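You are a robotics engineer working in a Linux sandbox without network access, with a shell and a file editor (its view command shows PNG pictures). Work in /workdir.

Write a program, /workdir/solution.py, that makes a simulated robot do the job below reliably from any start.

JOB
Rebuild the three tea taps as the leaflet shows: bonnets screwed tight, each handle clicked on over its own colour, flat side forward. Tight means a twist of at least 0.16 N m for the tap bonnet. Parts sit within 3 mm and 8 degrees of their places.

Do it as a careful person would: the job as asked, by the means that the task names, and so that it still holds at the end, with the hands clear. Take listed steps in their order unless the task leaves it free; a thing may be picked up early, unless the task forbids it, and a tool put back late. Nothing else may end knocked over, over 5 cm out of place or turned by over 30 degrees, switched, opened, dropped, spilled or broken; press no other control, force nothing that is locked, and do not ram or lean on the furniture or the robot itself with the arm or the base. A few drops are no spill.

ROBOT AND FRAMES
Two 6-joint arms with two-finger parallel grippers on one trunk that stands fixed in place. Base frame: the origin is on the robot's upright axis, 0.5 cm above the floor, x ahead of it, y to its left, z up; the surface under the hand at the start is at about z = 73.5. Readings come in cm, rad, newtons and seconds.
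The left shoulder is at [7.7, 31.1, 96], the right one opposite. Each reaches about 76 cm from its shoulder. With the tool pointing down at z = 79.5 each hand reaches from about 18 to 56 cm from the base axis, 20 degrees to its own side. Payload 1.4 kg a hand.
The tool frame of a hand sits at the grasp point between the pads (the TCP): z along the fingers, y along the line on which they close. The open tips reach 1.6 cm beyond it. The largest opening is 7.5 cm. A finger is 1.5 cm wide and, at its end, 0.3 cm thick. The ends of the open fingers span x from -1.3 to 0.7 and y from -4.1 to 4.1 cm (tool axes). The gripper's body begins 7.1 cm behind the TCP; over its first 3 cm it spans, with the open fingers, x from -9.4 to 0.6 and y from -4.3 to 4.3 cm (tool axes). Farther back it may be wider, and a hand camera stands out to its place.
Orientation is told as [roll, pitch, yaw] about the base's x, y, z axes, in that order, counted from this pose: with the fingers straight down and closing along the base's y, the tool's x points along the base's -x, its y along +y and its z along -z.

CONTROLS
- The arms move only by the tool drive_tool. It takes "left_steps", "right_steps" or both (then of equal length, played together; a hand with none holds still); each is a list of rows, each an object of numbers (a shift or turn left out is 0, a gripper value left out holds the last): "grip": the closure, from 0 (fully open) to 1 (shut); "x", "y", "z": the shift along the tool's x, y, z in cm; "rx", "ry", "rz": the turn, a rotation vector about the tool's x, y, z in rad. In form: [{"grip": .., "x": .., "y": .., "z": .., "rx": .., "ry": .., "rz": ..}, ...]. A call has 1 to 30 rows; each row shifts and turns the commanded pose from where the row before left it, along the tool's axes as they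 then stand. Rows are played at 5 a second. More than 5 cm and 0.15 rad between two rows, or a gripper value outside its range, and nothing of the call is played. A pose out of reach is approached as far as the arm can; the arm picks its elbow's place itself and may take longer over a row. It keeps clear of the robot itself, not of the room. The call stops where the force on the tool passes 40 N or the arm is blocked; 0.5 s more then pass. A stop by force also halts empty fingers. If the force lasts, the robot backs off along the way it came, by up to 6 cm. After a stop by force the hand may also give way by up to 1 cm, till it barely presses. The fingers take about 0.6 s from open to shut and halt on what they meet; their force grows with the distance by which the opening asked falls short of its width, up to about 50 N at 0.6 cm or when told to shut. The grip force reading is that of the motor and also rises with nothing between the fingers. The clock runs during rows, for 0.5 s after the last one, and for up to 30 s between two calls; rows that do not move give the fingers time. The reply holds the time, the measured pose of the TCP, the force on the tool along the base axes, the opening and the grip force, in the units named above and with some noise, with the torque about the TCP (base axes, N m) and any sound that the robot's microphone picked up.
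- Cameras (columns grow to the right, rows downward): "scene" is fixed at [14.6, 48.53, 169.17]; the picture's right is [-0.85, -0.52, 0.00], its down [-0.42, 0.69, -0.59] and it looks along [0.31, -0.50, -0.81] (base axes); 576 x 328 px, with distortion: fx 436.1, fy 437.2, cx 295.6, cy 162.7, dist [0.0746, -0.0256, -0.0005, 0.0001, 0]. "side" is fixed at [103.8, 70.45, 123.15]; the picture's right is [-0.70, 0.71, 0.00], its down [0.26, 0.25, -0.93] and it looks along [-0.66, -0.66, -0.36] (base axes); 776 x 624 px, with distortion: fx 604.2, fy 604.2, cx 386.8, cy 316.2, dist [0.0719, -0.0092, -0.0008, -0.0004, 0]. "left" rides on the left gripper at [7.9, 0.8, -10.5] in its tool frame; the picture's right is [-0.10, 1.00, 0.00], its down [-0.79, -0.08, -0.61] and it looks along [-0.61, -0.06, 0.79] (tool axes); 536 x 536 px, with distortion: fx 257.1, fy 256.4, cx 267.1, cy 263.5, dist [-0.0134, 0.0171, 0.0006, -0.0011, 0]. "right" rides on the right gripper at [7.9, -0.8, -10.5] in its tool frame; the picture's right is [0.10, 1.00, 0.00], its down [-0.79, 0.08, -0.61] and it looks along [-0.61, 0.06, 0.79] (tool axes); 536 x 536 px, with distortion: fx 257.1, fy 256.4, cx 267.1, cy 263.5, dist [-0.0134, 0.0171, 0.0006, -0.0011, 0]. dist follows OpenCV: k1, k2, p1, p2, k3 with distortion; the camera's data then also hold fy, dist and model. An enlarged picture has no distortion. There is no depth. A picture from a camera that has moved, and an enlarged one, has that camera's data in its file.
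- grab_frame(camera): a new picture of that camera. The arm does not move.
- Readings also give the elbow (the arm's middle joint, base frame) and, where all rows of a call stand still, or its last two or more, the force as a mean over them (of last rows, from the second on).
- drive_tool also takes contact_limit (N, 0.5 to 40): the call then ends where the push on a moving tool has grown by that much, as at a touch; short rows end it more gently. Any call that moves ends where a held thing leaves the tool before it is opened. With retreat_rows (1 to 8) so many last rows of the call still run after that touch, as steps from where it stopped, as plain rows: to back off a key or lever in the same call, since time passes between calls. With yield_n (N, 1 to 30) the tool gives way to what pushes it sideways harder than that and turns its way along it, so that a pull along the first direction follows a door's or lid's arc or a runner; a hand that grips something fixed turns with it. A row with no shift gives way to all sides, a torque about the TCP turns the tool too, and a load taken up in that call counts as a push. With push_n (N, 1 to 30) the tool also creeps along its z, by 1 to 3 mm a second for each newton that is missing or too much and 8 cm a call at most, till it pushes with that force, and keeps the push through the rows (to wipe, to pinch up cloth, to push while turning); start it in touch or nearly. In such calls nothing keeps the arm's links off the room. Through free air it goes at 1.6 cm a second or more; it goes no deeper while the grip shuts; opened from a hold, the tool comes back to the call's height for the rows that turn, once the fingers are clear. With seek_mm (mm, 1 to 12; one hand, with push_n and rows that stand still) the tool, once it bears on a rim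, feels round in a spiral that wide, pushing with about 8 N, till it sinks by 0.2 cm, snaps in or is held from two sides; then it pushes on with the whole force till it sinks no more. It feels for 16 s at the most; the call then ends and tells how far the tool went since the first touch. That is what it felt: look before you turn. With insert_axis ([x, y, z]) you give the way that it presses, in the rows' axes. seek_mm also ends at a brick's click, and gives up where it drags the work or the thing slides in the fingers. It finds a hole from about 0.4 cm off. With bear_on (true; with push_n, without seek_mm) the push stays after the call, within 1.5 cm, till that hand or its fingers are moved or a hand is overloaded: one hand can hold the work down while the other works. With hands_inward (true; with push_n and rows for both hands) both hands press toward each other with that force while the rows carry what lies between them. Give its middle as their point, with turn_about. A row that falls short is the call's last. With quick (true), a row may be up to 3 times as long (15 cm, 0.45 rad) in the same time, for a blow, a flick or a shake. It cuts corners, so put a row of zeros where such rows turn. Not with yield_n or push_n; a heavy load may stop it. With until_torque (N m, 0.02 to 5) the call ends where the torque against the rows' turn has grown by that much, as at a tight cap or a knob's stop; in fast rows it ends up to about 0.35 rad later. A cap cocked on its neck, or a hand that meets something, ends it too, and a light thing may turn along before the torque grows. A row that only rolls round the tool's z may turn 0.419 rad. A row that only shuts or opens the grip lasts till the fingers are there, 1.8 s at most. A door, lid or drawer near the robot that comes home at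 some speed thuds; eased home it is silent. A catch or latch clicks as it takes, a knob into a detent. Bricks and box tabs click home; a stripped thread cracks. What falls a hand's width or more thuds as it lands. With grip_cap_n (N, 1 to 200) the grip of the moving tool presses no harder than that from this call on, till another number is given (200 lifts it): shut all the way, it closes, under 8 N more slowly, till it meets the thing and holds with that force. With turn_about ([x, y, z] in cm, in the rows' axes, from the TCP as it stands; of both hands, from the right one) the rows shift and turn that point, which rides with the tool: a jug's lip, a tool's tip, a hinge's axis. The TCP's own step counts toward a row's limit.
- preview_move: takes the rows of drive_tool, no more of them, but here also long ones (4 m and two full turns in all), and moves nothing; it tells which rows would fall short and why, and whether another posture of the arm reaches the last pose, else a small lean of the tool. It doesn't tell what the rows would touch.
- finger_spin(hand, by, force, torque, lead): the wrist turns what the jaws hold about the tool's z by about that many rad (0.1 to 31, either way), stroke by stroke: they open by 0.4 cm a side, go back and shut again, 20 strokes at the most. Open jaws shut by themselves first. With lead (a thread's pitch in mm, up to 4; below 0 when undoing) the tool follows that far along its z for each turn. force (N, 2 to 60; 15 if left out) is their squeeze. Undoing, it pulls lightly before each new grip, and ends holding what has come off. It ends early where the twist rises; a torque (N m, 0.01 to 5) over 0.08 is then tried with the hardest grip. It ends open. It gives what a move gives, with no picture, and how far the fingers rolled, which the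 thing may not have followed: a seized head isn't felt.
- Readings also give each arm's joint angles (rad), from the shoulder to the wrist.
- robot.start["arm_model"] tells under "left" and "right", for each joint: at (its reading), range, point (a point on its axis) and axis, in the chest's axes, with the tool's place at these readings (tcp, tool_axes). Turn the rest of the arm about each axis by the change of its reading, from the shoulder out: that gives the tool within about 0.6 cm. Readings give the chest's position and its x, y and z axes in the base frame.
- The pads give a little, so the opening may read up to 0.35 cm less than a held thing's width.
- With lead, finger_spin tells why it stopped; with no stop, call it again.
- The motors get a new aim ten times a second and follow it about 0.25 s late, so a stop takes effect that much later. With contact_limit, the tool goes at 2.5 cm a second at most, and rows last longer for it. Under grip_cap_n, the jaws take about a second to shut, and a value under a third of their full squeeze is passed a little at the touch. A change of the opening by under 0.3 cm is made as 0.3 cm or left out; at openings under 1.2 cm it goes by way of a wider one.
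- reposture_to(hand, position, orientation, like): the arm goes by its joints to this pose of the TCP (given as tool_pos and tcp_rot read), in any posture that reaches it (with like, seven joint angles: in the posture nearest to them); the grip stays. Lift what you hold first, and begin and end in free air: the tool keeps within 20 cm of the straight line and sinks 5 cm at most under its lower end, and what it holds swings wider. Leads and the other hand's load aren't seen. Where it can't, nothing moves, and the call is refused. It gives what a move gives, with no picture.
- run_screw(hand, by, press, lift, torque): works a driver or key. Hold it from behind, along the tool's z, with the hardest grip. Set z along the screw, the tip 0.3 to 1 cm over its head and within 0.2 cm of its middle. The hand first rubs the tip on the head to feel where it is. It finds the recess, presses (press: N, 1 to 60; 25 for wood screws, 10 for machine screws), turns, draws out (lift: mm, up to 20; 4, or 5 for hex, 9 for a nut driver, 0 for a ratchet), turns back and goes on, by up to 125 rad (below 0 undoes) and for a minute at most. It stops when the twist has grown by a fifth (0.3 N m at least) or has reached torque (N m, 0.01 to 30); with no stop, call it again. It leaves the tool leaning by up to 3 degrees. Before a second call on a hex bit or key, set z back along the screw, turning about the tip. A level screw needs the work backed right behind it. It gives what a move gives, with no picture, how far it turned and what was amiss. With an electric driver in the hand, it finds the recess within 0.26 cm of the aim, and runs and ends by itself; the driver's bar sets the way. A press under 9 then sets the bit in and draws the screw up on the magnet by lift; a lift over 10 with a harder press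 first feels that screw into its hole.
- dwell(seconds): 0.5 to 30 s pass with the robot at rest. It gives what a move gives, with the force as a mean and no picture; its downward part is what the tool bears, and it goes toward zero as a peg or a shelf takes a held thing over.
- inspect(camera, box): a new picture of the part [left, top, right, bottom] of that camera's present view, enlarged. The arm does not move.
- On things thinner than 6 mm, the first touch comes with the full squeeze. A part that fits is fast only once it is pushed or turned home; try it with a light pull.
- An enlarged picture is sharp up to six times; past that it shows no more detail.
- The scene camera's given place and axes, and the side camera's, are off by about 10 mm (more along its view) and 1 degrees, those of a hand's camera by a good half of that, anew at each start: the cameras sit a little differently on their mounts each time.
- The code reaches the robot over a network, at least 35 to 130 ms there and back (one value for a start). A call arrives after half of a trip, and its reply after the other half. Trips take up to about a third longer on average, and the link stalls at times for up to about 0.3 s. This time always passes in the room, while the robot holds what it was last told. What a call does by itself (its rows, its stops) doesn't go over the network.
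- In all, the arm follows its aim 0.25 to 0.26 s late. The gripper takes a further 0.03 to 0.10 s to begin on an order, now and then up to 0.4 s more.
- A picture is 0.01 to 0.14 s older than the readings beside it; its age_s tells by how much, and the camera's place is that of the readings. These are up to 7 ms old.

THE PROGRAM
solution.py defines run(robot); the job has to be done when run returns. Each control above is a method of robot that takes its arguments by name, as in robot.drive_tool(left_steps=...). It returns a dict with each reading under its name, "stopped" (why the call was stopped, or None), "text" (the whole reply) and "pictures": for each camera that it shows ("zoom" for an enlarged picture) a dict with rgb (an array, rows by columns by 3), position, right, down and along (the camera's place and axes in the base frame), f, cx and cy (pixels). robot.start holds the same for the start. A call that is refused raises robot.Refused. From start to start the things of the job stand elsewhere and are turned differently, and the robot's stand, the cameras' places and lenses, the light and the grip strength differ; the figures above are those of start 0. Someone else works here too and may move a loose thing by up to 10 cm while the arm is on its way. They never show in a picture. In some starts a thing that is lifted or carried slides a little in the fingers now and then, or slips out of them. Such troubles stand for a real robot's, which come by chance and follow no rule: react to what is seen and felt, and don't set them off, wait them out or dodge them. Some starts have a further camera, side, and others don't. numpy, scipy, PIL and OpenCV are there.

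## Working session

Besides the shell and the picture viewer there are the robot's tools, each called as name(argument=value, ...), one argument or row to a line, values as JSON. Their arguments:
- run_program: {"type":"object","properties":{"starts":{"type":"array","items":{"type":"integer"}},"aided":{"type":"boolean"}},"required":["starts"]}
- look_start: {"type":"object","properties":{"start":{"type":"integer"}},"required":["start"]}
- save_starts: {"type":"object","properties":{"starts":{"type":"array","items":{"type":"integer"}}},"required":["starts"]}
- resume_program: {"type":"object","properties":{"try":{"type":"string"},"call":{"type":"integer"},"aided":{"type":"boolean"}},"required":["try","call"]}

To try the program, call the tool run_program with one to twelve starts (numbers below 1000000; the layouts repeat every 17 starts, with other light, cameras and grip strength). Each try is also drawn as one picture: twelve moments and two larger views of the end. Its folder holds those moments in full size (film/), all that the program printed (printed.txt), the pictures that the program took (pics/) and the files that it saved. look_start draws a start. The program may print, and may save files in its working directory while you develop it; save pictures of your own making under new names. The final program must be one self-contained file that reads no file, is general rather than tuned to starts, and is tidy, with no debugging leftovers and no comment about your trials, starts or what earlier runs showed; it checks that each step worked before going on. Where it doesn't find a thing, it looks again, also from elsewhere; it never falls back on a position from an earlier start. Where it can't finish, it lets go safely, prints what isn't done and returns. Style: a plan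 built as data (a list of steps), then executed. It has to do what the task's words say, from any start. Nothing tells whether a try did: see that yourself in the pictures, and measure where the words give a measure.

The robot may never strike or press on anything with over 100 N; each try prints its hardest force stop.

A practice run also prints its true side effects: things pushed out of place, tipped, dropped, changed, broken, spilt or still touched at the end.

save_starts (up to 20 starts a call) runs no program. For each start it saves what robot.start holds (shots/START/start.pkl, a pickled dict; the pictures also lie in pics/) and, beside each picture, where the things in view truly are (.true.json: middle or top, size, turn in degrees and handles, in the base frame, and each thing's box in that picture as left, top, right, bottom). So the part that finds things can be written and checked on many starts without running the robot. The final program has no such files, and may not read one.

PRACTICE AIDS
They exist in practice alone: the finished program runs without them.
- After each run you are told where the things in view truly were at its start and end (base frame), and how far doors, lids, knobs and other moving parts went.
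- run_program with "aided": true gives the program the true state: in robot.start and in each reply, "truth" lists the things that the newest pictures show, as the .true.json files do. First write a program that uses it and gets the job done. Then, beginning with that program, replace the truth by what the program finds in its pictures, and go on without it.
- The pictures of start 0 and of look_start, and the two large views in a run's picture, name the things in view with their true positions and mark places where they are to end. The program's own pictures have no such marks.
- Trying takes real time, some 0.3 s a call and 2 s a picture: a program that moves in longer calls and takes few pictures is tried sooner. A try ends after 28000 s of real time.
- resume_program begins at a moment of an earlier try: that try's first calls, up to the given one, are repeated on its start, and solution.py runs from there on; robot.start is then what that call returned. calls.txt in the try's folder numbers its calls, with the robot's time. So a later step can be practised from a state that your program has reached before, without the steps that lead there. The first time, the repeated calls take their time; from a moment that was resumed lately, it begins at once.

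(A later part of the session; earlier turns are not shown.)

```bash
cd /workdir; cat dev/m5_arm.py dev/m7_work.py
```

```text
from m4_vision import *  #dev

# ---------------------------------------------------------------- moving an arm

JOINTS = [0, 1, 3, 4, 5, 6]
ROW_GRAIN = np.repeat([0.01, 0.01 * DEG], 3)
FRICTION_LAG = np.array([3, 15, 7, 7, 5, 4]) * 1e-3
BACKLASH = np.array([2.7, 0, 0, 0, 1, 0]) * 1e-3
STIFFNESS = np.array([80, 80, 80, 10, 10, 10]) * 100.0
LEAST_ROOM = np.array([0.05, 0.05, 0.3, 0.06, 0.15, 0.06])
EASY_ROOM = np.array([0.3, 0.3, 1.15, 0.3, 0.6, 0.3])
TURNING_COST = np.array([0.3, 0, 0, 0, 0.2, 0.08])


class Trouble(Exception):
    """A step did not work."""


def tool_rotation(yaw, tilt):
    """Fingers down, then tilted so that they point outward along yaw; they close level."""
    return turn(UP * yaw) @ turn((0, -tilt, 0)) @ TOOL_DOWN


class Chain:
    """An arm's kinematics. Joint angles and poses may come in stacks."""

    def __init__(self, start, side):
        model = start["arm_model"][side]
        chest = pose(start["chest position"], Rotation.from_matrix(np.transpose(start["chest axes"])).as_matrix())
        self.home, self.range = np.array(model["at"])[JOINTS], np.array(model["range"])[JOINTS].T
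        self.ahead = self.home * (0, 1, 1, 1, 1, 0)
        self.points = carry(chest, model["point"])[JOINTS]
        self.axes = unit(np.array(model["axis"])[JOINTS]) @ chest[:3, :3].T
        self.tool = chest @ pose(model["tcp"], Rotation.from_matrix(np.transpose(model["tool_axes"])).as_matrix())

    def forward(self, angles):
        """The tool's pose and the Jacobian."""
        moved, points, axes = np.broadcast_to(np.eye(4), angles.shape[:-1] + (4, 4)), [], []
        for point, axis, angle in zip(self.points, self.axes, np.moveaxis(angles - self.home, -1, 0)):
            points.append(moved[..., :3, :3] @ point + moved[..., :3, 3])
            axes.append(moved[..., :3, :3] @ axis)
            screw = np.zeros((4, 4))
            screw[:3, :3], screw[:3, 3] = np.cross(np.eye(3), axis), np.cross(point, axis)
            angle = angle[..., None, None]
            moved = moved @ (np.eye(4) + np.sin(angle) * screw + (1 - np.cos(angle)) * (screw @ screw))
        tool, points, axes = moved @ self.tool, np.stack(points, -1), np.stack(axes, -1)
        return tool, np.concatenate([np.cross(axes, tool[..., :3, 3:] - points, axis=-2), axes], -2)

    def solve(self, goals, seed=None):
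        """Joint angles for poses, and how far (cm) they miss. Without a seed they keep off the joints' ends."""
        low, high = self.range + np.outer((1, -1), LEAST_ROOM) * (seed is None)
        seed = self.ahead if seed is None else seed
        angles, weight = np.broadcast_to(seed, goals.shape[:-2] + (6,)), np.repeat([1.0, 20.0], 3)
        for _ in range(30):
            tool, jacobian = self.forward(angles)
            swing = turn_vector(goals[..., :3, :3] @ np.swapaxes(tool[..., :3, :3], -1, -2))
            error = np.concatenate([(goals - tool)[..., :3, 3], swing], -1) * weight
            if abs(error).max() < 1e-3:
                break
            pull = np.swapaxes(jacobian, -1, -2) * weight
            damping = (0.5 + 20 * norm(error, axis=-1))[..., None, None] * np.eye(6)
            for _ in range(3):
                step = np.linalg.solve(pull @ np.swapaxes(pull, -1, -2) + damping, pull @ error[..., None])[..., 0]
                pull = pull * np.where(step < 0, angles > low, angles < high)[..., None]
            angles = np.clip(angles + step / np.maximum(1, abs(step).max(-1, keepdims=True) / 0.3), low, high)
        return angles, norm(error, axis=-1)

    def strain(self, goals, slack):
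        """How near poses bring the joints to their ends and the elbow to stretching; inf out of reach by slack (cm)."""
        angles, miss = self.solve(goals)
        room = np.minimum(angles - self.range[0], self.range[1] - angles)
        strain = np.maximum(1 - room / EASY_ROOM, 0) ** 2 + TURNING_COST * (angles - self.ahead) ** 2
        return np.where(miss < slack, strain.sum(-1) + miss, np.inf)


class Arm:
    """Moves an arm whose joints lag and sag, and whose hand is turned against its readings by skew."""

    def __init__(self, robot, side):
        self.robot, self.side, self.chain = robot, side, Chain(robot.start, side)
        self.skew, self.sag, self.angles = np.eye(4), np.zeros(6), self.chain.home
        self.take(robot.start)
        self.aim, self.adrift = self.read, False

    def take(self, reply):
        own = {key.split("_", 1)[1]: value for key, value in reply.items() if key.startswith(self.side + "_")}
        self.read = pose(own["tool_pos"], Rotation.from_euler("xyz", own["tcp_rot"]).as_matrix() @ TOOL_DOWN)
        motors = self.chain.solve(self.read, np.array(own["joint angles"])[JOINTS])[0]
        self.angles = np.clip(self.angles, motors - BACKLASH, motors + BACKLASH)
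        self.posture = self.chain.forward(self.angles)[0]
        self.force, self.torque = np.array(own["ft_force"]), np.array(own["ft_torque"])
        self.opening, self.stopped = own["grip_width"], bool(reply.get("stopped"))
        note_move(self, reply)  #dev

    @property
    def tool(self):
        return self.posture @ self.skew

    def play(self, aims, opening=None, **options):
        """Leads the commanded pose through the aims, in rows of whole hundredths of a centimetre and a degree."""
        rows = []
        for aim in aims:
            twist = to_twist(inv(self.aim) @ aim)
            for left in range(int(max(norm(twist[:3]) / 4.9, norm(twist[3:]) / 0.145)) + 1, 0, -1):
                row = np.round(to_twist(inv(self.aim) @ aim) / left / ROW_GRAIN) * ROW_GRAIN
                rows.append(dict(zip(("x", "y", "z", "rx", "ry", "rz"), row.tolist())))
                self.aim = self.aim @ from_twist(row)
        if opening is not None:
            rows[0]["grip"] = float(np.clip(1 - opening / FULL_OPENING, 0, 1))
        for first in range(0, len(rows), 30):
            reply = self.robot.drive_tool(**{self.side + "_steps": rows[first:first + 30]}, **options)
            self.take(reply)
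            if any(key.startswith(self.side + " hand out of reach") for key in reply):
                self.regain_aim()
                raise Trouble(f"the {self.side} arm does not reach that far")
            if self.stopped:
                self.aim, self.adrift = self.read, True
                break

    def regain_aim(self):
        """The commanded pose drifts, and a stop leaves it unknown. Going by the joints to where the tool is sets it anew."""
        here = self.chain.forward(self.chain.solve(self.read)[0])[0]
        rotation = Rotation.from_matrix(here[:3, :3] @ TOOL_DOWN)
        with contextlib.suppress(self.robot.Refused):
            self.take(self.robot.reposture_to(hand=self.side, position=here[:3, 3].tolist(),
                                              orientation=rotation.as_euler("xyz").tolist(),
                                              like=np.insert(self.angles, 2, 0).tolist()))
            self.aim, self.adrift = here, self.stopped
            say('   REGAIN', len(LOG) - 1, to_twist(inv(here) @ self.read) * [1, 1, 1, 57, 57, 57], self.opening)  #dev
        if self.aim is not here: say('   REFUSED regain')  #dev

    def follow(self, poses, push=0.0, learn=0.0, **options):
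        """Takes the tool through poses, ahead by what friction holds back and by what it takes to push down
        (N). The share learn of the miss that remains is put down to sag."""
        before, trend, aims = self.angles, 0, []
        for angles in self.chain.solve(np.array(poses) @ inv(self.skew))[0]:
            trend = np.clip(trend + (angles - before) / 0.0025, -2, 2)
            load = -push * self.chain.forward(angles)[1][2] / STIFFNESS
            aims.append(self.chain.forward(angles + (FRICTION_LAG + BACKLASH) * np.tanh(trend) + self.sag + load)[0])
            before = angles
        self.play(aims, **options)
        if not self.stopped:
            self.sag = np.clip(self.sag + learn * np.clip(before - self.angles, -0.01, 0.01), -0.02, 0.02)

    def relax(self):
        self.follow([self.tool])

    def grip(self, opening, squeeze=15):
        """Moves the fingers and waits till they rest."""
        self.play([self.aim], opening, grip_cap_n=squeeze)
        for _ in range(6):
            before = self.opening
            if abs(before - opening) < 0.15:
                break
            self.take(self.robot.dwell(seconds=0.5))
            if abs(self.opening - before) < 0.03:
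                break

    def line(self, start, goal, step):
        shift, swing = (goal - start)[:3, 3], turn_vector(goal[:3, :3] @ start[:3, :3].T)
        count = int(max(norm(shift) / step, norm(swing) / 0.12)) + 1
        return [pose(start[:3, 3] + share * shift, turn(share * swing) @ start[:3, :3])
                for share in np.arange(1, count + 1) / count]

    def arc(self, start, goal):
        """The way between two poses on which all joints turn evenly."""
        first, last = self.chain.solve(np.array([start, goal]) @ inv(self.skew))[0]
        count = int(norm((last - first) / (0.06, 0.07, 0.08, 0.12, 0.12, 0.13))) + 2
        return list(self.chain.forward(np.linspace(first, last, count)[1:])[0] @ self.skew)

    def go(self, goal, step=3.0, **options):
        self.follow(self.line(self.tool, goal, step), **options)

    def misses(self, goal, point):
        """How far (cm) this point of the tool frame is from where goal puts it; height and turn count less."""
        shift = carry(goal, point) - carry(self.tool, point)
        return max(norm(shift * (1, 1, 0.5)), 4 * norm(to_twist(inv(goal) @ self.tool)[3:]))

    def settle(self, goal, point, within):
        """Closes in on a pose."""
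        for _ in range(7):
            if self.misses(goal, point) < within:
                break
            self.go(goal, step=1.0, learn=0.2)

    def steer(self, goal, point, touch=3.0):
        """Sinks to goal in short steps, each of which also makes up for most of this point's miss to the side
        and for a lean. It stops where the tool touches or skids."""
        free = max(self.force[2], 0)
        for _ in range(5 + int(6 * (self.tool - goal)[2, 3])):
            here = carry(self.tool, point)
            miss, swing = carry(goal, point) - here, turn_vector((goal @ inv(self.tool))[:3, :3])
            say('      steer', len(LOG) - 1, 0, -miss, self.force, 0, swing / DEG)  #dev
            if miss[2] > -0.05 or self.force[2] > free + touch or norm(miss[:2]) > 0.5:
                break
            swing -= np.clip(swing, -0.25 * DEG, 0.25 * DEG)
            self.play([pose((*0.7 * miss[:2], max(miss[2], -0.25))) @ about(here, turn(0.6 * swing)) @ self.aim])
from m6_hand import *  #dev

# ---------------------------------------------------------------- handling parts

TILTS = np.arange(-177, 180, 5) * DEG
SPINS = np.arange(-180, 180, 10) * DEG
FEELING = ((0, 0), (0, 0), (-0.13, 0), (0.13, 0), (0, 0.13), (0, -0.13), (-0.27, 0), (0.27, 0))
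RUN_UP = 1.4
STROKE = 90 * DEG
TIGHT_READING = 0.34
HARDEST_PUSH = 30


@functools.cache
def grips_on(kind):
    """Poses of the tool in a part's frame, in a table. Its rows: by the part's sides at each tilt, then by its
    ends. Its columns: turned about the part's axis."""
    holds = [(kind.hold if abs(tilt) < 135 * DEG else kind.size[2] / 2, tool_rotation(0, tilt)) for tilt in TILTS]
    holds += [(min(kind.size[2] / 2, 0.7 * kind.hold), turn((side * np.pi / 2, 0, 0))) for side in (1, -1)]
    return np.array([[flat_pose(0, 0, z, spin) @ pose(-rotation @ PAD, rotation) for spin in SPINS]
                     for z, rotation in holds])


def in_tap(tap, z, yaw=0.0):
    return flat_pose(0, TAPS[tap], z, yaw)


def cheapest(costs):
    return np.unravel_index(costs.argmin(), costs.shape)


class Hand(SeeingArm):
    """Takes, fits, screws and presses parts."""

    def take(self, reply):
        super().take(reply)
        for sound in re.findall("snap|pop", str(reply.get("heard"))) if self.held else ():
            self.held.fast = sound == "snap" and self.held.name == "handle"

    def play(self, aims, opening=None, **options):
        super().play(aims, opening, **options)
        if self.held and opening is None:
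            if self.stopped:
                self.take(self.robot.dwell(seconds=1))
            if self.opening < 0.7 * self.held.width(inv(self.held.at)) - 0.15:
                self.lose(self.held, "slipped out of the fingers")

    def mark_lost(self, part):
        """Notes that a part is lost, and where in the stand's frame it was last."""
        part.on, part.at, part.tap = None, inv(self.places["stand"]) @ self.where(part), None

    def lose(self, part, how):
        self.mark_lost(part)
        raise Trouble(f"the {part.name} {how}")

    def grip_costs(self, part, at):
        """How awkward each grip is on a part at this pose. A handle is taken by its flats, edges or ends."""
        grips = grips_on(part.kind)
        usable = abs(grips[..., :3, 1]).max(-1) > (0.999 if part.name == "handle" else 0)
        costs = np.full(usable.shape, np.inf)
        costs[usable] = self.costs(part, at, grips[usable], least_gap=-0.35)
        return costs

    def rise_under(self, part, tap):
        """How far a stem's seat is raised by a plug that stands proud in the tap."""
        return sum(plug.rise for plug in self.parts if (part.name, plug.name, plug.tap) == ("stem", "plug", tap) and plug.proud)

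    def tap_costs(self, part, tap, grips):
        """A table, by grip and the part's yaw, of how awkward it is to put a part in a tap."""
        height = part.kind.lowest + self.rise_under(part, tap) + 0.15 * (part is self.held)
        seats = self.places["stand"] @ [in_tap(tap, height, yaw) for yaw in SPINS]
        askew = 0.5 * wrap(SPINS, np.pi) ** 2 if part.name == "handle" else 0
        return self.costs(part, seats, grips[..., None, :, :], straight=part.kind.clear + 0.9 - part.kind.lowest) + askew

    def must_see(self, name):
        """Looks at the stand or a board; if need be from farther back, and then returns."""
        if not self.look(name):
            here = inv(self.places[name]) @ self.tool
            x, y, z = self.tool[:3, 3]
            self.travel(pose((max(x - 9, 32), y, z + 4), tool_rotation(wrap(yaw_of(self.tool)) / 2, 15 * DEG)))
            if not (self.look(name) or self.find(name, self.picture())):
                raise Trouble(f"the {name} is not in sight")
            self.travel(self.places[name] @ here)

    def servo(self, name, goal, point=PAD, within=0.1):
        """Takes the tool to a pose given in the frame of the stand or a board, and checks by looking."""
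        for _ in range(3):
            self.settle(self.places[name] @ goal, point, within)
            self.look(name)
            say('   servo miss', carry(self.places[name] @ goal, point) - carry(self.tool, point))  #dev
            if self.misses(self.places[name] @ goal, point) < 1.4 * within:
                break

    def lower(self, goal, force):
< truncated 20 characters >goal in short steps. Where it sticks, it aims lower, and only then pushes ever harder, up to
        force (N): in free air a push would throw the tool aside. It stops where it skids. Gives the last push."""
        lead = push = 0
        for _ in range(50):
            left = (self.tool - goal)[2, 3]
            if left < 0.08 or push > force:
                break
            self.follow([raised(goal, max(left - 0.3, 0) - lead)], push=push)
            say('      lower', len(LOG) - 1, push, carry(self.tool, PAD) - carry(goal, PAD), self.force, self.opening, lead)  #dev
            if left - (self.tool - goal)[2, 3] > 0.1:
                lead, push = 0, max(push - 1, 0)
            elif norm((carry(self.tool, PAD) - carry(goal, PAD))[:2]) > 0.5:
                break
            elif push or lead > 0.3:
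                lead, push = 0, push + 2
            else:
                lead += 0.2
        return push

    def bear(self, goal, push):
        """Pushes down with this force, at the height where the tool is, over goal."""
        self.follow([raised(goal, (self.tool - goal)[2, 3])], push=push)
        say('      push', len(LOG) - 1, push, carry(self.tool, PAD) - carry(goal, PAD), self.force, self.opening)  #dev

    def see_resting(self, part):
        """Measures a part that lies loose, or in its tap, where it may have sunk or tipped."""
        if not part.tap:
            doubt = ((0.5, 0.5, 0.3), 0.08) if part.stray else ((0.15, 0.15, 0.03), (0.005, 0.005, 0.05))
            nearby = [pose(turn(UP * way)[0]) @ part.at for way in SPINS[::6]]
            return self.examine(part, spread(*doubt, pose(part.middle, part.at[:3, :3].T)), nearby * part.stray)
        sunk = [in_tap(part.tap, z, yaw_of(part.at)) for z in np.arange(part.kind.seat, part.kind.entered + 0.5, 0.55)]
        tipped = [in_tap(part.tap, min(part.kind.entered, 9.3) + lean / 2) @ pose(rotation=turn(lean * turn(UP * way)[0]))
                  for lean, step in ((0.2, 4), (0.45, 3), (0.7, 2), (0.95, 2)) for way in SPINS[::step]
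                  if part.name not in ("handle", "spring")]
        return self.examine(part, spread((0.05, 0.05, 0.3), (0.03, 0.03, 0.15)), sunk + tipped)

    def see_tap(self, tap):
        """Measures the parts that show in a tap, from the top down. Past a held part only the first shows."""
        inside = [part for part in reversed(self.parts) if part.tap == tap]
        self.must_see("stand")
        for part in inside:
            if part.fast and part.name != "handle":
                break
            if not self.see_resting(part):
                self.mark_lost(part)
            if part.tap: say('   NOW', part.at[:3, 3] - (0, TAPS[tap], 0), int(lean_of(part.at) / DEG), int(yaw_of(part.at) / DEG))  #dev
            if part.tap and (part.name != "spring" or self.held):
                break
        if not all(part.tap for part in inside):
            raise Trouble(f"a part did not stay in the {tap} tap")

    def see_held(self):
        """Measures the held part, which may have swung or slid between the pads."""
        part = self.held
        doubt = spread(0.05, (0.015, 0.06, 0.015), inv(part.at) @ pose(PAD)) * (1 + 8 * part.stray) + spread((0, 0, 0.2), 0)
        swung = [about(PAD, turn((0, swing, 0))) @ part.at for swing in (-0.44, -0.22, 0.22, 0.44)]
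        return self.examine(part, doubt, [*swung, inv(self.tool) @ raised(self.where(part), -0.7)])

    def come_over(self, part, grip):
        """Brings the open fingers to just above a part and measures where it is."""
        top = corners_of(placed(part.shape, part.at))[:, 2].max() - carry(part.at @ grip, PAD)[2] + 0.8
        for _ in range(2):
            self.travel(raised(self.where(part) @ grip, top + 3), part.gape(grip))
            (self.look if part.stray else self.must_see)(part.on)
            if self.misses(raised(self.where(part) @ grip, top + 3), PAD) < 2.5:
                break
        self.servo(part.on, raised(part.at @ grip, top + 0.7), within=0.2)
        if not self.see_resting(part):
            self.lose(part, "is not where it was")
        if self.misses(raised(self.where(part) @ grip, top + 0.7), PAD) > 1.4:
            raise Trouble(f"the {part.name} needs another grip")

    def close_on(self, part, grip):
        """Brings the fingers down round a part and shuts them. A spring that is in the way is slid back along its stem."""
        self.settle(raised(self.where(part) @ grip, (self.tool - self.where(part) @ grip)[2, 3]), PAD, 0.35)
        self.go(raised(self.where(part) @ grip, 0.1), step=0.6, learn=0.3)
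        if part.stray:
            self.settle(self.where(part) @ grip, PAD, 0.14)
        else:
            self.servo(part.on, part.at @ grip)
        self.relax()
        self.grip(0, part.kind.squeeze)
        say('   closed', len(LOG) - 1, self.opening, carry(self.tool, PAD) - carry(self.where(part) @ grip, PAD))  #dev
        if abs(self.opening - part.width(grip)) > 0.45:
            if part.sprung and self.opening > part.width(grip):
                self.go(pose(-1.6 * self.where(part)[:3, 2]) @ self.tool, step=0.3)
            self.grip(part.gape(grip))
            raise Trouble(f"the fingers missed the {part.name}")

    def take_hold(self, part, grip):
        self.come_over(part, grip)
        self.close_on(part, grip)
        part.on, part.at = self.side, inv(self.tool) @ self.where(part)
        part.at[1, 3] -= carry(part.at @ grip, PAD)[1]

    def pick(self, part, grip):
        """Lifts a part, and with it what sits on it in its tap."""
        self.take_hold(part, grip)
        for other in self.parts[self.parts.index(part) + 1:]:
            if part.tap and other.tap == part.tap:
                self.mark_lost(other)
        part.tap, part.fast = None, False
        self.go(raised(self.tool, 3), step=0.5)

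    def let_go(self, ground, tap=None):
        """Opens the fingers and lifts them clear of the part."""
        part = self.held
        at = inv(self.places[ground]) @ self.where(part)
        self.grip(part.gape(inv(part.at)))
        part.on, part.at, part.tap, part.stray = ground, at, tap, not tap
        self.go(raised(self.tool, 3.5), step=0.7, learn=0.3)

    def leave_in(self, tap):
        self.look("stand")
        self.let_go("stand", tap)
        self.see_tap(tap)

    def insert(self, tap):
        """Lowers the held part lightly into a tap or over its stem, feeling round if it does not go.
        Gives the pose in the stand's frame at which it would be seated."""
        part, kind, rise = self.held, self.held.kind, self.rise_under(self.held, tap)
        spin = self.tap_costs(part, tap, inv(part.at)).argmin()

        def goal(z):
            return in_tap(tap, z + rise, SPINS[spin]) @ inv(part.at)

        def check_grip():
            self.see_held()
            if np.isinf(self.tap_costs(part, tap, inv(part.at))[spin]):
                raise Trouble(f"the {part.name} has moved in the fingers")

        self.travel(self.places["stand"] @ goal(kind.clear + 3))
        for tries, (ahead, aside) in enumerate(FEELING):
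            if part.name == "stem" and tries < 3:
                self.must_see("stand")
            else:
                self.see_tap(tap)
            if self.adrift or not all(other.sits for other in self.parts if other.tap == tap):
                break
            check_grip()
            nudge = pose(turn(UP * yaw_of(goal(0))) @ (ahead, aside, 0))
            self.servo("stand", nudge @ goal(kind.clear + RUN_UP), part.at[:3, 3], 0.15)
            self.go(self.places["stand"] @ nudge @ goal(kind.clear + RUN_UP - 0.5), step=0.3)
            self.look("stand")
            check_grip()
            stand = self.places["stand"] @ nudge
            self.steer(stand @ goal(kind.entered - 0.15), part.at[:3, 3])
            if kind.push:
                self.lower(stand @ goal(kind.entered - 0.4), kind.push)
            say('   LOWERED', ahead, aside, (self.tool - stand @ goal(0))[2, 3] + rise)  #dev
            self.see_held()
            at = inv(stand) @ self.where(part)
            if part.would_sit(tap, raised(at, -rise)):
                return pose(nudge[:3, 3] / 2) @ in_tap(tap, kind.seat, SPINS[spin])
            self.go(raised(self.tool, kind.clear + rise + 3 - at[2, 3]), step=0.5)
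        raise Trouble(f"the {part.name} does not go into the {tap} tap")

    def sway(self, stem):
        """How far (cm) the tip of a stem is pushed off the axis of its tap."""
        upright, tip = self.places["stand"] @ in_tap(stem.tap, stem.kind.seat), 4 * UP
        view = self.picture(carry(upright, [tip, -tip / 3]))
        neck = placed(tap_shape(stem.tap), pose(-UP * stem.kind.seat))
        upright = locate(neck, upright, spread(0.08, 0.003), self.sight(view, "stand"), 6).pose
        seen = locate(stem.shape, upright, spread(0.02, 0.04), self.sight(view, stem), 12).pose
        note_fit(self.parts.index(stem), Fit(seen, 1, 0))  #dev
        shift, ray = carry(seen, tip) - carry(upright, tip), unit(carry(seen, tip) - self.camera[:3, 3])
        unseen = np.clip(1 + ray[2] / 0.4, 0, 0.8)
        say('      SWAY', len(LOG) - 1, shift @ turn(UP * yaw_of(self.tool)), unseen, true_near(stem, seen))  #dev
        return (shift - unseen * (shift @ ray) * ray) * (1, 1, 0)

    def ease_down(self, seat, stem):
        """Sets the held spring square on the stem's flange and clear of its shaft: if either rocks, both may jump."""
        def square_at(height):
            goal = self.places["stand"] @ seat
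            self.steer(raised(goal, height) @ inv(spring.at), carry(spring.at, spring.middle))
            miss = carry(self.where(spring), spring.middle) - carry(goal, spring.middle)
            say('      ease', height, miss, lean_of(self.where(spring)) / DEG)  #dev
            return norm(miss * (1, 1, 0.4)) < 0.065 * slack and lean_of(self.where(spring)) < 0.7 * slack * DEG

        spring = self.held
        for slack in np.linspace(1, 2.2, 12):
            self.look("stand")
            settled = any(square_at(height) for height in (0.12, 0.03, -0.04, -0.1))
            self.see_held()
            if settled:
                sway = self.sway(stem)
                if norm(sway) < 0.1 * slack and lean_of(self.where(spring)) < 2 * slack * DEG:
                    return
                seat = pose(-0.3 * sway @ self.places["stand"][:3, :3]) @ seat
            for height in (1.6, 1.1):
                self.go(self.places["stand"] @ raised(seat, height) @ inv(spring.at), step=0.3, learn=0.25)
        raise Trouble("the spring does not settle on its stem")

    def press_home(self, plug):
        """Pushes a plug down with the held stem, at last somewhat harder than that took, and notes how far it went."""
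        seat = self.insert(plug.tap)
        goal = self.places["stand"] @ seat @ inv(self.held.at)
        push = self.lower(goal, HARDEST_PUSH)
        for more in (4, 7, 9):
            self.bear(goal, min(push + more, HARDEST_PUSH))
        self.bear(goal, 3)
        self.look("stand")
        lowest = inv(self.places["stand"]) @ self.tool
        self.go(raised(self.tool, 5), step=0.5)
        self.see_held()
        plug.at = in_tap(plug.tap, (lowest @ self.held.at)[2, 3] - plug.kind.size[2])
        say('   PRESSED', plug.at[2, 3])  #dev

    def screw_stroke(self, part, readings):
        """Turns the gripped bonnet clockwise, in short steps once the torque rises. Adds to the readings of the
        torque (N m) about its axis and tells whether it has come tight."""
        axis, first, turned = carry(self.places["stand"], (0, TAPS[part.tap], 0)), self.tool, 0.0
        while turned < STROKE - 0.01:
            angles = turned + np.linspace(0, min((5 if max(readings[-3:]) > 0.15 else 15) * DEG, STROKE - turned), 4)[1:]
            start, turned = raised(first, (self.tool - first)[2, 3]), angles[-1]
            poses = [about(axis, turn(-UP * angle)) @ start for angle in angles]
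            self.follow(poses, push=3)
            readings.append((self.torque + np.cross(self.tool[:3, 3] - axis, self.force) / 100)[2])
            say('      tw', len(LOG) - 1, turned / DEG, 'lag', wrap(yaw_of(self.tool) - yaw_of(poses[-1])) / DEG, 'tz', readings[-1], carry(self.tool, PAD) - carry(poses[-1], PAD), self.force, self.opening)  #dev
            if readings[-2] > TIGHT_READING - 0.1 and readings[-1] > TIGHT_READING:
                return True
            if self.stopped or self.misses(poses[-1], PAD) > 0.7:
                break
        return False

    def screw(self, part, grip):
        """Screws a bonnet down, stroke by stroke. Tells whether it has come tight."""
        readings = [0.0]
        self.come_over(part, grip)
        for _ in range(14):
            part.at = in_tap(part.tap, part.at[2, 3])
            say('   STROKE', part.at[2, 3])  #dev
            self.close_on(part, grip)
            first = self.tool
            tight = self.screw_stroke(part, readings)
            self.relax()
            self.grip(part.gape(grip) + 0.4)
            if tight or self.adrift:
                break
            back = np.linspace(wrap(yaw_of(self.tool) - yaw_of(first)), 0, 14)
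            self.follow([self.where(part) @ flat_pose(0, 0, 0.2, angle) @ grip for angle in back])
            self.examine(part, spread((0.05, 0.05, 0.3), 0.03))
        self.go(raised(self.tool, 3.5), step=0.7)
        return tight

    def click_on(self, part, grip):
        """Turns a handle on its stem till its flat side is forward, and presses till it clicks."""
        self.take_hold(part, grip)
        for _ in range(4):
            self.look("stand")
            at = inv(self.places["stand"]) @ self.where(part)
            askew = wrap(yaw_of(at), np.pi)
            goal = self.places["stand"] @ in_tap(part.tap, at[2, 3], yaw_of(at) - askew) @ inv(part.at)
            say('   askew', askew / DEG, lean_of(at) / DEG, at[:3, 3])  #dev
            if abs(askew) < 2 * DEG and lean_of(at) < 2 * DEG:
                break
            left = np.linspace(askew, 0, 2 + int(abs(askew) / (4 * DEG)))[1:]
            self.follow([about((goal @ part.at)[:3, 3], turn(UP * angle)) @ goal for angle in left], push=1)
        for push in range(6, HARDEST_PUSH + 1, 2):
            if part.fast or (goal - self.tool)[2, 3] > 0.9:
                break
            self.bear(goal, push)
        self.bear(goal, 3)
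        self.relax()
        self.let_go("stand", part.tap)
        part.at = in_tap(part.tap, part.kind.seat, yaw_of(part.at))
        self.see_tap(part.tap)

    def back_off(self):
        """Frees the hand after a step that did not work."""
        self.relax()
        if not self.held:
            self.grip(min(self.opening + 1, FULL_OPENING))
        self.go(raised(self.tool, np.clip(TABLE_HEIGHT + 24 - self.tool[2, 3], 0, 5)), step=0.7)

    def park(self):
        if self.tool[0, 3] > 28 or self.tool[1, 3] * self.outward < 35 or self.tool[2, 3] < 94:
            self.stand_at(26, 38, 97, 0, 10)
```

```bash
cd /workdir; cat dev/m6_hand.py dev/m8_stray.py
```

```text
from m5_arm import *  #dev

# ---------------------------------------------------------------- an arm with its camera

PAD = np.array([-0.1, 0.0, 1.25])
ALONG_FINGERS = np.array([np.sin(23 * DEG), 0, np.cos(23 * DEG)])
TABLE_HEIGHT = 73.5
HOME_AREA = list(itertools.product((22, 27), (-53, 53)))


class SeeingArm(Arm):
    """Readings are off by more than the parts allow, so each arm keeps the places of the stand and the
    boards as its own camera last showed them, and looks again after every longer move."""

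    def __init__(self, robot, side, parts):
        self.parts, self.places, self.seen_from = parts, {}, {}
        super().__init__(robot, side)
        self.outward = 1 if side == "left" else -1
        self.wide = View(robot.start["pictures"][side])
        self.mount = inv(self.read) @ self.wide.stated

    @property
    def camera(self):
        return self.tool @ self.mount

    @property
    def held(self):
        return next((part for part in self.parts if part.on == self.side), None)

    def frame(self, name):
        return self.tool if name == self.side else self.places[name]

    def where(self, part):
        return self.frame(part.on) @ part.at

    def nearest(self, point):
        """The stand or board that is nearest to a point."""
        return min(self.places, key=lambda name: distance_to(placed(FIXTURE_SHAPES[name], self.places[name]), point[None], 99.0))

    def landmark(self, name):
        """The stand or a board with the parts that are steady on it."""
        return FIXTURE_SHAPES[name] + [solid for part in self.parts if part.on == name and part.steady
                                       for solid in placed(part.shape, part.at)]

    def things(self, but=None):
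        """All on the table but a part or a landmark."""
        shapes = [placed(FIXTURE_SHAPES[name], at) for name, at in self.places.items() if name != but]
        shapes += [placed(part.shape, self.where(part)) for part in self.parts
                   if part.on in self.places and part is not but and not (part.on == but and part.steady)]
        return sum(shapes, [])

    def sight(self, view, but=None):
        load = placed(self.held.shape, self.held.at) if self.held not in (None, but) else []
        return Sight(view, self.camera, self.things(but) + placed(hand_shape(round(self.opening, 1)) + load, self.tool))

    def picture(self, points=None):
        """The whole view, or an enlargement that holds these points."""
        low, high = np.zeros(2), self.wide.size
        if points is not None:
            pixels = self.wide.project(carry(inv(self.camera), points))
            half = np.clip(np.ptp(pixels, axis=0).max() / 2 + 22, 60, high.min() / 2)
            middle = np.clip((pixels.min(0) + pixels.max(0)) / 2, half, high - half)
            low, high = middle - half, middle + half
        reply = self.robot.inspect(camera=self.side, box=[int(edge) for edge in (*low, *high)])
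        note_pic(self, reply, mount=self.mount, places=dict(self.places), zoom=points is not None, parts=[(p.name, p.on, p.at, p.colour) for p in self.parts], fits=[])  #dev
        return View(reply["pictures"]["zoom"])

    def calibrate(self):
        """Finds how the camera sits on the hand from where it shows the fingers."""
        doubt = spread((0.35, 0.35, 0.7), 0.4 * DEG, self.mount)
        fit = locate(hand_shape(self.opening), np.eye(4), doubt, Sight(self.picture(), self.mount, ()), 36)
        say('mount', self.side, to_twist(fit.pose) * [1, 1, 1, 57, 57, 57], fit.support)  #dev
        if fit.support > 0.55:
            self.mount = inv(fit.pose) @ self.mount
        return fit.support > 0.55

    def anchor(self, name, at):
        """What stands on the table is level: any lean that it seems to have is the hand's."""
        level = about(self.tool[:3, 3], align(at[:3, 2], UP))
        self.skew = inv(self.posture) @ level @ self.tool
        self.places[name], self.seen_from[name] = level @ at, self.tool

    def find(self, name, view):
        """Searches a picture for the stand or a board."""
        sight = self.sight(view, name)
        if name == "stand":
            guesses = match_pattern(sight, stand_pattern(), TABLE_HEIGHT + 1, np.arange(-60, 61, 5) * DEG)
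        else:
            spots = match_pattern(sight, board_pattern(), TABLE_HEIGHT + 1, np.arange(-45, 45, 5) * DEG)
            guesses = [spot @ flat_pose(0, 0, 0, k * np.pi / 2) for spot in spots for k in range(4)]
        fits = []
        for guess in (raised(guess, -1) for guess in guesses):
            doubt = spread(1.0, (0, 0, 0.1)) + spread(0.5, 3 * DEG, inv(guess) @ self.tool)
            fits.append(locate(self.landmark(name), guess, doubt, sight, 10))
        fit = max(fits, key=lambda fit: fit.support * min(fit.count, 150))
        note_fit(name, fit)  #dev
        say('find', len(LOG) - 1, self.side, name, np.array([f.support for f in fits]), fit.count)  #dev
        found = fit.support > 0.5 and fit.count > 100
        if found:
            self.anchor(name, fit.pose)
        return found

    def look(self, name):
        """Measures the place of the stand or a board afresh."""
        guess, gone = self.places[name], to_twist(inv(self.seen_from.get(name, np.eye(4))) @ self.tool)
        far = min(norm(gone[:3]) + 15 * norm(gone[3:]), 25)
        doubt = spread(0.15 + 0.04 * far, (0.3 + 0.07 * far) * DEG, inv(guess) @ self.tool)
        fit = locate(self.landmark(name), guess, doubt, self.sight(self.picture(), name), 8 + far)
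        note_fit(name, fit)  #dev
        say('   look', len(LOG) - 1, name, fit.support, fit.count, 'shift', carry(fit.pose @ inv(guess), self.tool[:3, 3]) - self.tool[:3, 3], to_twist(inv(guess) @ fit.pose)[3:] / DEG)  #dev
        seen = fit.support > 0.4 and fit.count > 60
        if seen:
            self.anchor(name, fit.pose)
        return seen

    def examine(self, part, doubt, others=()):
        """Fits a part to an enlarged picture; doubt is a covariance in the part's frame. Unless the fit is
        a good one, the other poses are tried as well; the more they are tipped, the better they have to fit.
        A stray plug is also tried the other way up. Gives by how much the fit is better than it has to be, or 0."""
        def fitted(at, doubt, handicap):
            squash = PLUG_SQUASH if (part.name, part.on) == ("plug", self.side) else 1
            fit = locate(placed(part.shape, inv(at) @ np.diag([1, squash, 1, 1]) @ at), frame @ at, doubt, sight, reach)
            swing = wrap(lean_of(inv(frame if part.tap else self.where(part)) @ fit.pose), np.pi)
            return fit._replace(support=fit.support - handicap - 0.17 * abs(swing))

        frame, least, fits = self.frame(part.on), part.kind.support, []
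        sight = self.sight(self.picture(corners_of(placed(part.shape, self.where(part)))), part)
        reach = 0.65 * sight.view.f / norm((self.where(part) - self.camera)[:3, 3])
        for at in (part.at, *others):
            tipped = lean_of(at) if part.tap else 0
            fits.append(fitted(at, doubt + spread(0.5 * tipped, 0.3 * tipped), 0.03 * bool(fits)))
            if fits[0].merit > least + 0.15:
                break
        fit = max(fits, key=lambda fit: (fit.support - 0.8 * least) * np.sqrt(fit.count))
        if part.name == "plug" and part.stray:
            flipped = fitted(inv(frame) @ fit.pose @ about(part.middle, TOOL_DOWN), spread(0.3, 0.1, pose(part.middle)), 0.03)
            fit = max(fit, flipped, key=lambda fit: (fit.support - least) * fit.count)
            if fit is flipped: fits.append(fit); say('   FLIPPED')  #dev
        note_fit(self.parts.index(part), fit); guess = self.where(part)  #dev
        say('   examine', len(LOG) - 1, part.name, part.on, fit.support, fit.count, 'moved', carry(fit.pose, part.middle) - carry(guess, part.middle), turn_vector((fit.pose @ inv(guess))[:3, :3]) / DEG, 'alt', [f is fit for f in fits].index(True), true_near(part, fit.pose))  #dev
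        if fit.merit > least:
            part.at = inv(frame) @ fit.pose
        return max(fit.merit - least, 0)

    def colours(self, points):
        """The colours that the camera shows at these points; zero where it does not show them."""
        view = self.picture(points)
        pixels = view.project(carry(inv(self.camera), points))[None].astype(np.float32)
        shown = view.shows(pixels[0]) & ~hidden(placed(hand_shape(self.opening), self.tool), points, self.camera[:3, 3], 0.2)
        return chroma(cv2.remap(cv2.medianBlur(view.smooth, 5), pixels, None, cv2.INTER_LINEAR))[0] * shown[:, None]

    def outline(self, opening):
        """Points all over the fingers, the gripper's body and the camera."""
        points = [carry(self.mount, list(itertools.product((-2, 0, 2), (-2, 0, 2), (-3, 0.5))))]
        for solid, _ in hand_shape(round(opening, 1)):
            for corners in (block.points for block in getattr(solid, "solids", [solid])):
                points += [(a + b) / 2 for a, b in itertools.combinations_with_replacement(corners, 2)]
        return np.unique(np.vstack(points).round(1), axis=0)

    def clearance(self, poses, points, but=None):
        """For each pose of the tool, how far these points of it surely stay from the table and the things."""
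        places = np.vstack([carry(p, points) for p in poses])
        table = self.places[self.nearest(poses[0][:3, 3])][2, 3]
        gaps = np.minimum(distance_to(self.things(but), places), places[:, 2] - table)
        return (gaps.reshape(len(poses), -1) - 0.05 * norm((points - PAD) * (1, 0, 1), axis=1)).min(1)

    def overhang(self, poses):
        """For each pose of the tool, how far the hand stands out from the area between the robot and the things
        of the job. Anything may stand beyond that area."""
        sides = ConvexHull(np.vstack([corners_of(self.things())[:, :2], HOME_AREA])).equations
        bulk = np.vstack([corners_of(hand_shape(0)[:2]), self.mount[:3, 3] * 1.2, PAD])
        places = poses[:, :2, :3] @ bulk.T + poses[:, :2, 3:]
        return (sides[:, :2] @ places + sides[:, 2:]).max((1, 2)).clip(0)

    def costs(self, part, ats, grips, least_gap=0.1, straight=2.5):
        """How awkward it is to come down to a part at these poses in these grips (stacks that broadcast), the last
        centimetres straight; inf where it can't be done."""
        poses = ats @ grips
        flat, gapes = poses.reshape(-1, 4, 4), np.broadcast_to(part.gape(grips), poses.shape[:-2]).ravel()
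        costs = 0.5 * (1 + flat[:, 2, :3] @ ALONG_FINGERS) + 3 * flat[:, 2, 1] ** 2 + (self.overhang(flat) / 3.3) ** 4
        costs[(flat[:, 2, 2] > -0.25) | (abs(flat[:, 2, 1]) > 0.5) | (costs > 4)] = np.inf
        for height, weight, slack in ((0, 1.0, 0.05), (straight, 0.2, 0.05), (5.5, 0.2, 1.2)):
            if (live := np.isfinite(costs)).any():
                costs[live] += weight * self.chain.strain(raised(flat[live], height) @ inv(self.skew), slack)
            for gape in np.unique(gapes[np.isfinite(costs)]):
                live = np.isfinite(costs) & (gapes == gape)
                gap = self.clearance(raised(flat[live], height + 0.3), self.outline(gape), part)
                costs[live] += weight * np.where(gap > least_gap, (0.8 - gap).clip(0) ** 2 + 30 * (0.1 - gap).clip(0), np.inf)
        return costs.reshape(poses.shape[:-2])

    def travel(self, goal, opening=None):
        """Up, across and down, as high as it takes to stay clear of things."""
        self.regain_aim()
        load = corners_of(placed(self.held.shape, self.held.at) if self.held else [])[::3]
        points, ends = np.vstack([self.outline(max(self.opening, opening or 0)), load]), (self.tool, goal)
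        for height in min(end[2, 3] for end in ends) + np.arange(0, 24, 1.5):
            tops = [raised(end, max(height - end[2, 3], 0)) for end in ends]
            across = self.arc(*tops)
            if not self.places or self.clearance([tops[0], *across], points).min() > 1.6:
                break
        self.follow(self.line(self.tool, tops[0], 2) + across + self.line(tops[1], goal, 2), learn=0.3, opening=opening)
        if self.stopped:
            raise Trouble("the arm was stopped on its way")

    def stand_at(self, x, y, z, yaw, tilt, opening=None):
        """Goes to a pose given for the left arm, or to its mirror image."""
        self.travel(pose((x, y * self.outward, z), tool_rotation(yaw * self.outward * DEG, tilt * DEG)), opening)
from m7_work import *  #dev

# ---------------------------------------------------------------- parts that were moved or have fallen

TILE = 12.0
FREE_SPOTS = ((32, 16), (33, 6), (28, 23))
# A part may be let go some steps of tilt off the way it is to lie.
TIPS = np.array([-6, -4, -2, 0, 2, 4, 6])
REGRIP_COST, TIP_COST = 2.0, 0.3


def square(step, count):
    """Offsets on a level square grid, the nearest first."""
    line = step * (np.arange(count) - (count - 1) / 2)
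    return np.array(sorted(itertools.product(line, line, [0]), key=norm))


class Retriever(Hand):
    """A hand that finds stray parts and lays them down anew till it can take them the right way up."""

    def on_ground(self, spots):
        """The spots, sunk to the table, a board or the stand's plate."""
        heights = np.zeros(len(spots))
        for name, at in self.places.items():
            slab, local = FIXTURE_SHAPES[name][0][0].corners(), carry(inv(at), spots)
            heights[((local > slab.min(0)) & (local < slab.max(0)))[:, :2].all(1)] = slab[:, 2].max()
        return np.c_[spots[:, :2], heights + self.places[self.nearest(spots[0])][2, 3]]

    def peer_at(self, spot, aside):
        """Holds the camera high over the near side of the table, with the spot between the open fingers."""
        x, y = np.clip(spot[0] - 4, 28, 41), np.clip(spot[1] * self.outward + aside, -4, 30)
        yaw = np.clip(np.arctan2(spot[1] * self.outward - y, spot[0] - x + 8) / DEG, -50, 50)
        self.stand_at(x, y, TABLE_HEIGHT + 21, yaw, np.clip(spot[0] - 55, 0, 15), FULL_OPENING)
        self.look(self.nearest(spot))

    def scan(self, part, spot):
        """Searches a tile of the table round a spot for a lost part. Gives the best fit."""
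        cells = [self.on_ground(spot + cell + square(TILE / 51, 17)) for cell in square(TILE / 3, 3)]
        radius = ball_round(part.shape[0][0])[1]
        sight = self.sight(self.picture(spot + square(TILE + radius, 2)))
        lying = [rest for rest in part.rests(SPINS[::2]) if abs(rest[2, 2]) < 0.9]
        standing = part.rests([0]) + [flat_pose(0, 0, 0, yaw) for yaw in SPINS[:18:3 if part.name == "handle" else 18]]
        slack = 0.11 * radius * sight.view.f / norm(spot - self.camera[:3, 3])
        guesses = sweep(part.shape, lying + standing, cells, sight, slack)
        gaps = distance_to(self.things(), np.array([carry(guess, part.middle) for guess in guesses]).reshape(-1, 3))
        fits = [Fit(None, 0.0, 0)]
        for guess in [guess for guess, gap in zip(guesses, gaps) if gap > 0.3][:20]:
            doubt = spread((0.4, 0.4, 0.15), (0.07, 0.07, 0.15), pose(part.middle, guess[:3, :3].T))
            fit = refine(part.shape, guess, doubt, [sight], spacing=3)
            whole = len(edges_of(placed(part.shape, fit.pose), self.camera[:3, 3], 3 / sight.view.f))
            fits.append(fit._replace(support=fit.support * min(fit.count / whole + 0.3, 1)))
        best = max(fits, key=lambda fit: fit.support); LOG[-1].update(scan=(self.parts.index(part), spot))  #dev
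        if best.count: note_fit(self.parts.index(part), best); say('   SCAN', len(LOG) - 1, best.support, int(lean_of(best.pose) / DEG), true_near(part, best.pose).split(' d ')[-1])  #dev
        return max(fits, key=lambda fit: fit.support)

    def confirm(self, part, at, margin, tap=None):
        """Checks by an enlarged picture whether a lost part is at this pose, and notes it there if so."""
        last, part.on = part.at, self.nearest(at[:3, 3])
        part.at, part.tap, part.stray = inv(self.places[part.on]) @ at, tap, not tap
        if self.see_resting(part) <= margin:
            part.on, part.at, part.tap = None, last, None
        return bool(part.on)

    def putting_costs(self, part, taps, grips):
        """For each grip, how awkward it is to bring the part in it to the worst of these taps."""
        return 1.5 * np.max([self.tap_costs(part, tap, grips).min(-1) for tap in taps], axis=0)

    def detours(self, part, taps):
        """The poses in which the part can be laid on a free spot of the table, and the cost of getting it to
        the taps from each of them and from each row of grips."""
        spots = self.on_ground(np.array([(x, y * self.outward, TABLE_HEIGHT) for x, y in FREE_SPOTS]))
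        rests = pose(spots[distance_to(self.things(part), spots, 6.0).argmax()]) @ np.array(part.rests(SPINS[::3]))
        grips = grips_on(part.kind)[:, ::9]
        laying = self.costs(part, rests[:, None, None], grips)
        from_grips = self.putting_costs(part, taps, grips[:, :2])
        laying = np.minimum(laying[..., :2], laying[..., 2:])
        if part.name != "handle":
            laying[:] = laying.min(-1, keepdims=True)
        tipping = laying.copy()
        tipping[:, :len(TILTS)] = np.min([np.roll(laying[:, :len(TILTS)], k, 1) + TIP_COST * abs(k) for k in TIPS], axis=0)
        for _ in range(4):
            from_rests = (laying + from_grips).min((1, 2))
            from_grips = np.minimum(from_grips, REGRIP_COST + (tipping + from_rests[:, None, None]).min(0))
        return rests, from_rests, np.tile(from_grips.repeat(9, axis=1), 2)

    def lay_down(self, taps):
        """Lays the held part on the table, in the way that is best for getting it to the taps."""
        part = self.held
        self.see_held()
        rests, onward, _ = self.detours(part, taps)
        rests = rests[:, None] @ [flat_pose(0, 0, 0, spin) for spin in SPINS[::18 if part.name == "handle" else 1]]
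        grips = inv(part.at) @ [about(PAD, turn((0, k * np.ptp(TILTS[:2]), 0))) for k in TIPS]
        costs = self.costs(part, raised(rests, 0.3)[:, :, None], grips)
        costs += np.minimum(onward, 99)[:, None, None] + TIP_COST * abs(TIPS)
        *rest, grip = cheapest(costs)
        say('   LAY', costs.min(), int(lean_of(rests[*rest]) / DEG), TIPS[grip])  #dev
        if np.isfinite(costs.min()):
            goal = rests[tuple(rest)] @ grips[grip]
        else:
            goal = pose(carry(rests[0, 0], part.middle) + UP * 1.5, tool_rotation(0, 0))
        lowest = corners_of(placed(part.shape, goal @ part.at))[:, 2].min() - self.on_ground(goal[None, :3, 3])[0, 2]
        self.travel(raised(goal, 1.5 - lowest))
        self.lower(raised(goal, -0.8 - lowest), part.kind.push)
        self.go(raised(self.tool, 0.05))
        self.let_go(self.nearest(goal[:3, 3]))
        if not self.see_resting(part):
            self.lose(part, "did not stay where it was laid")
```

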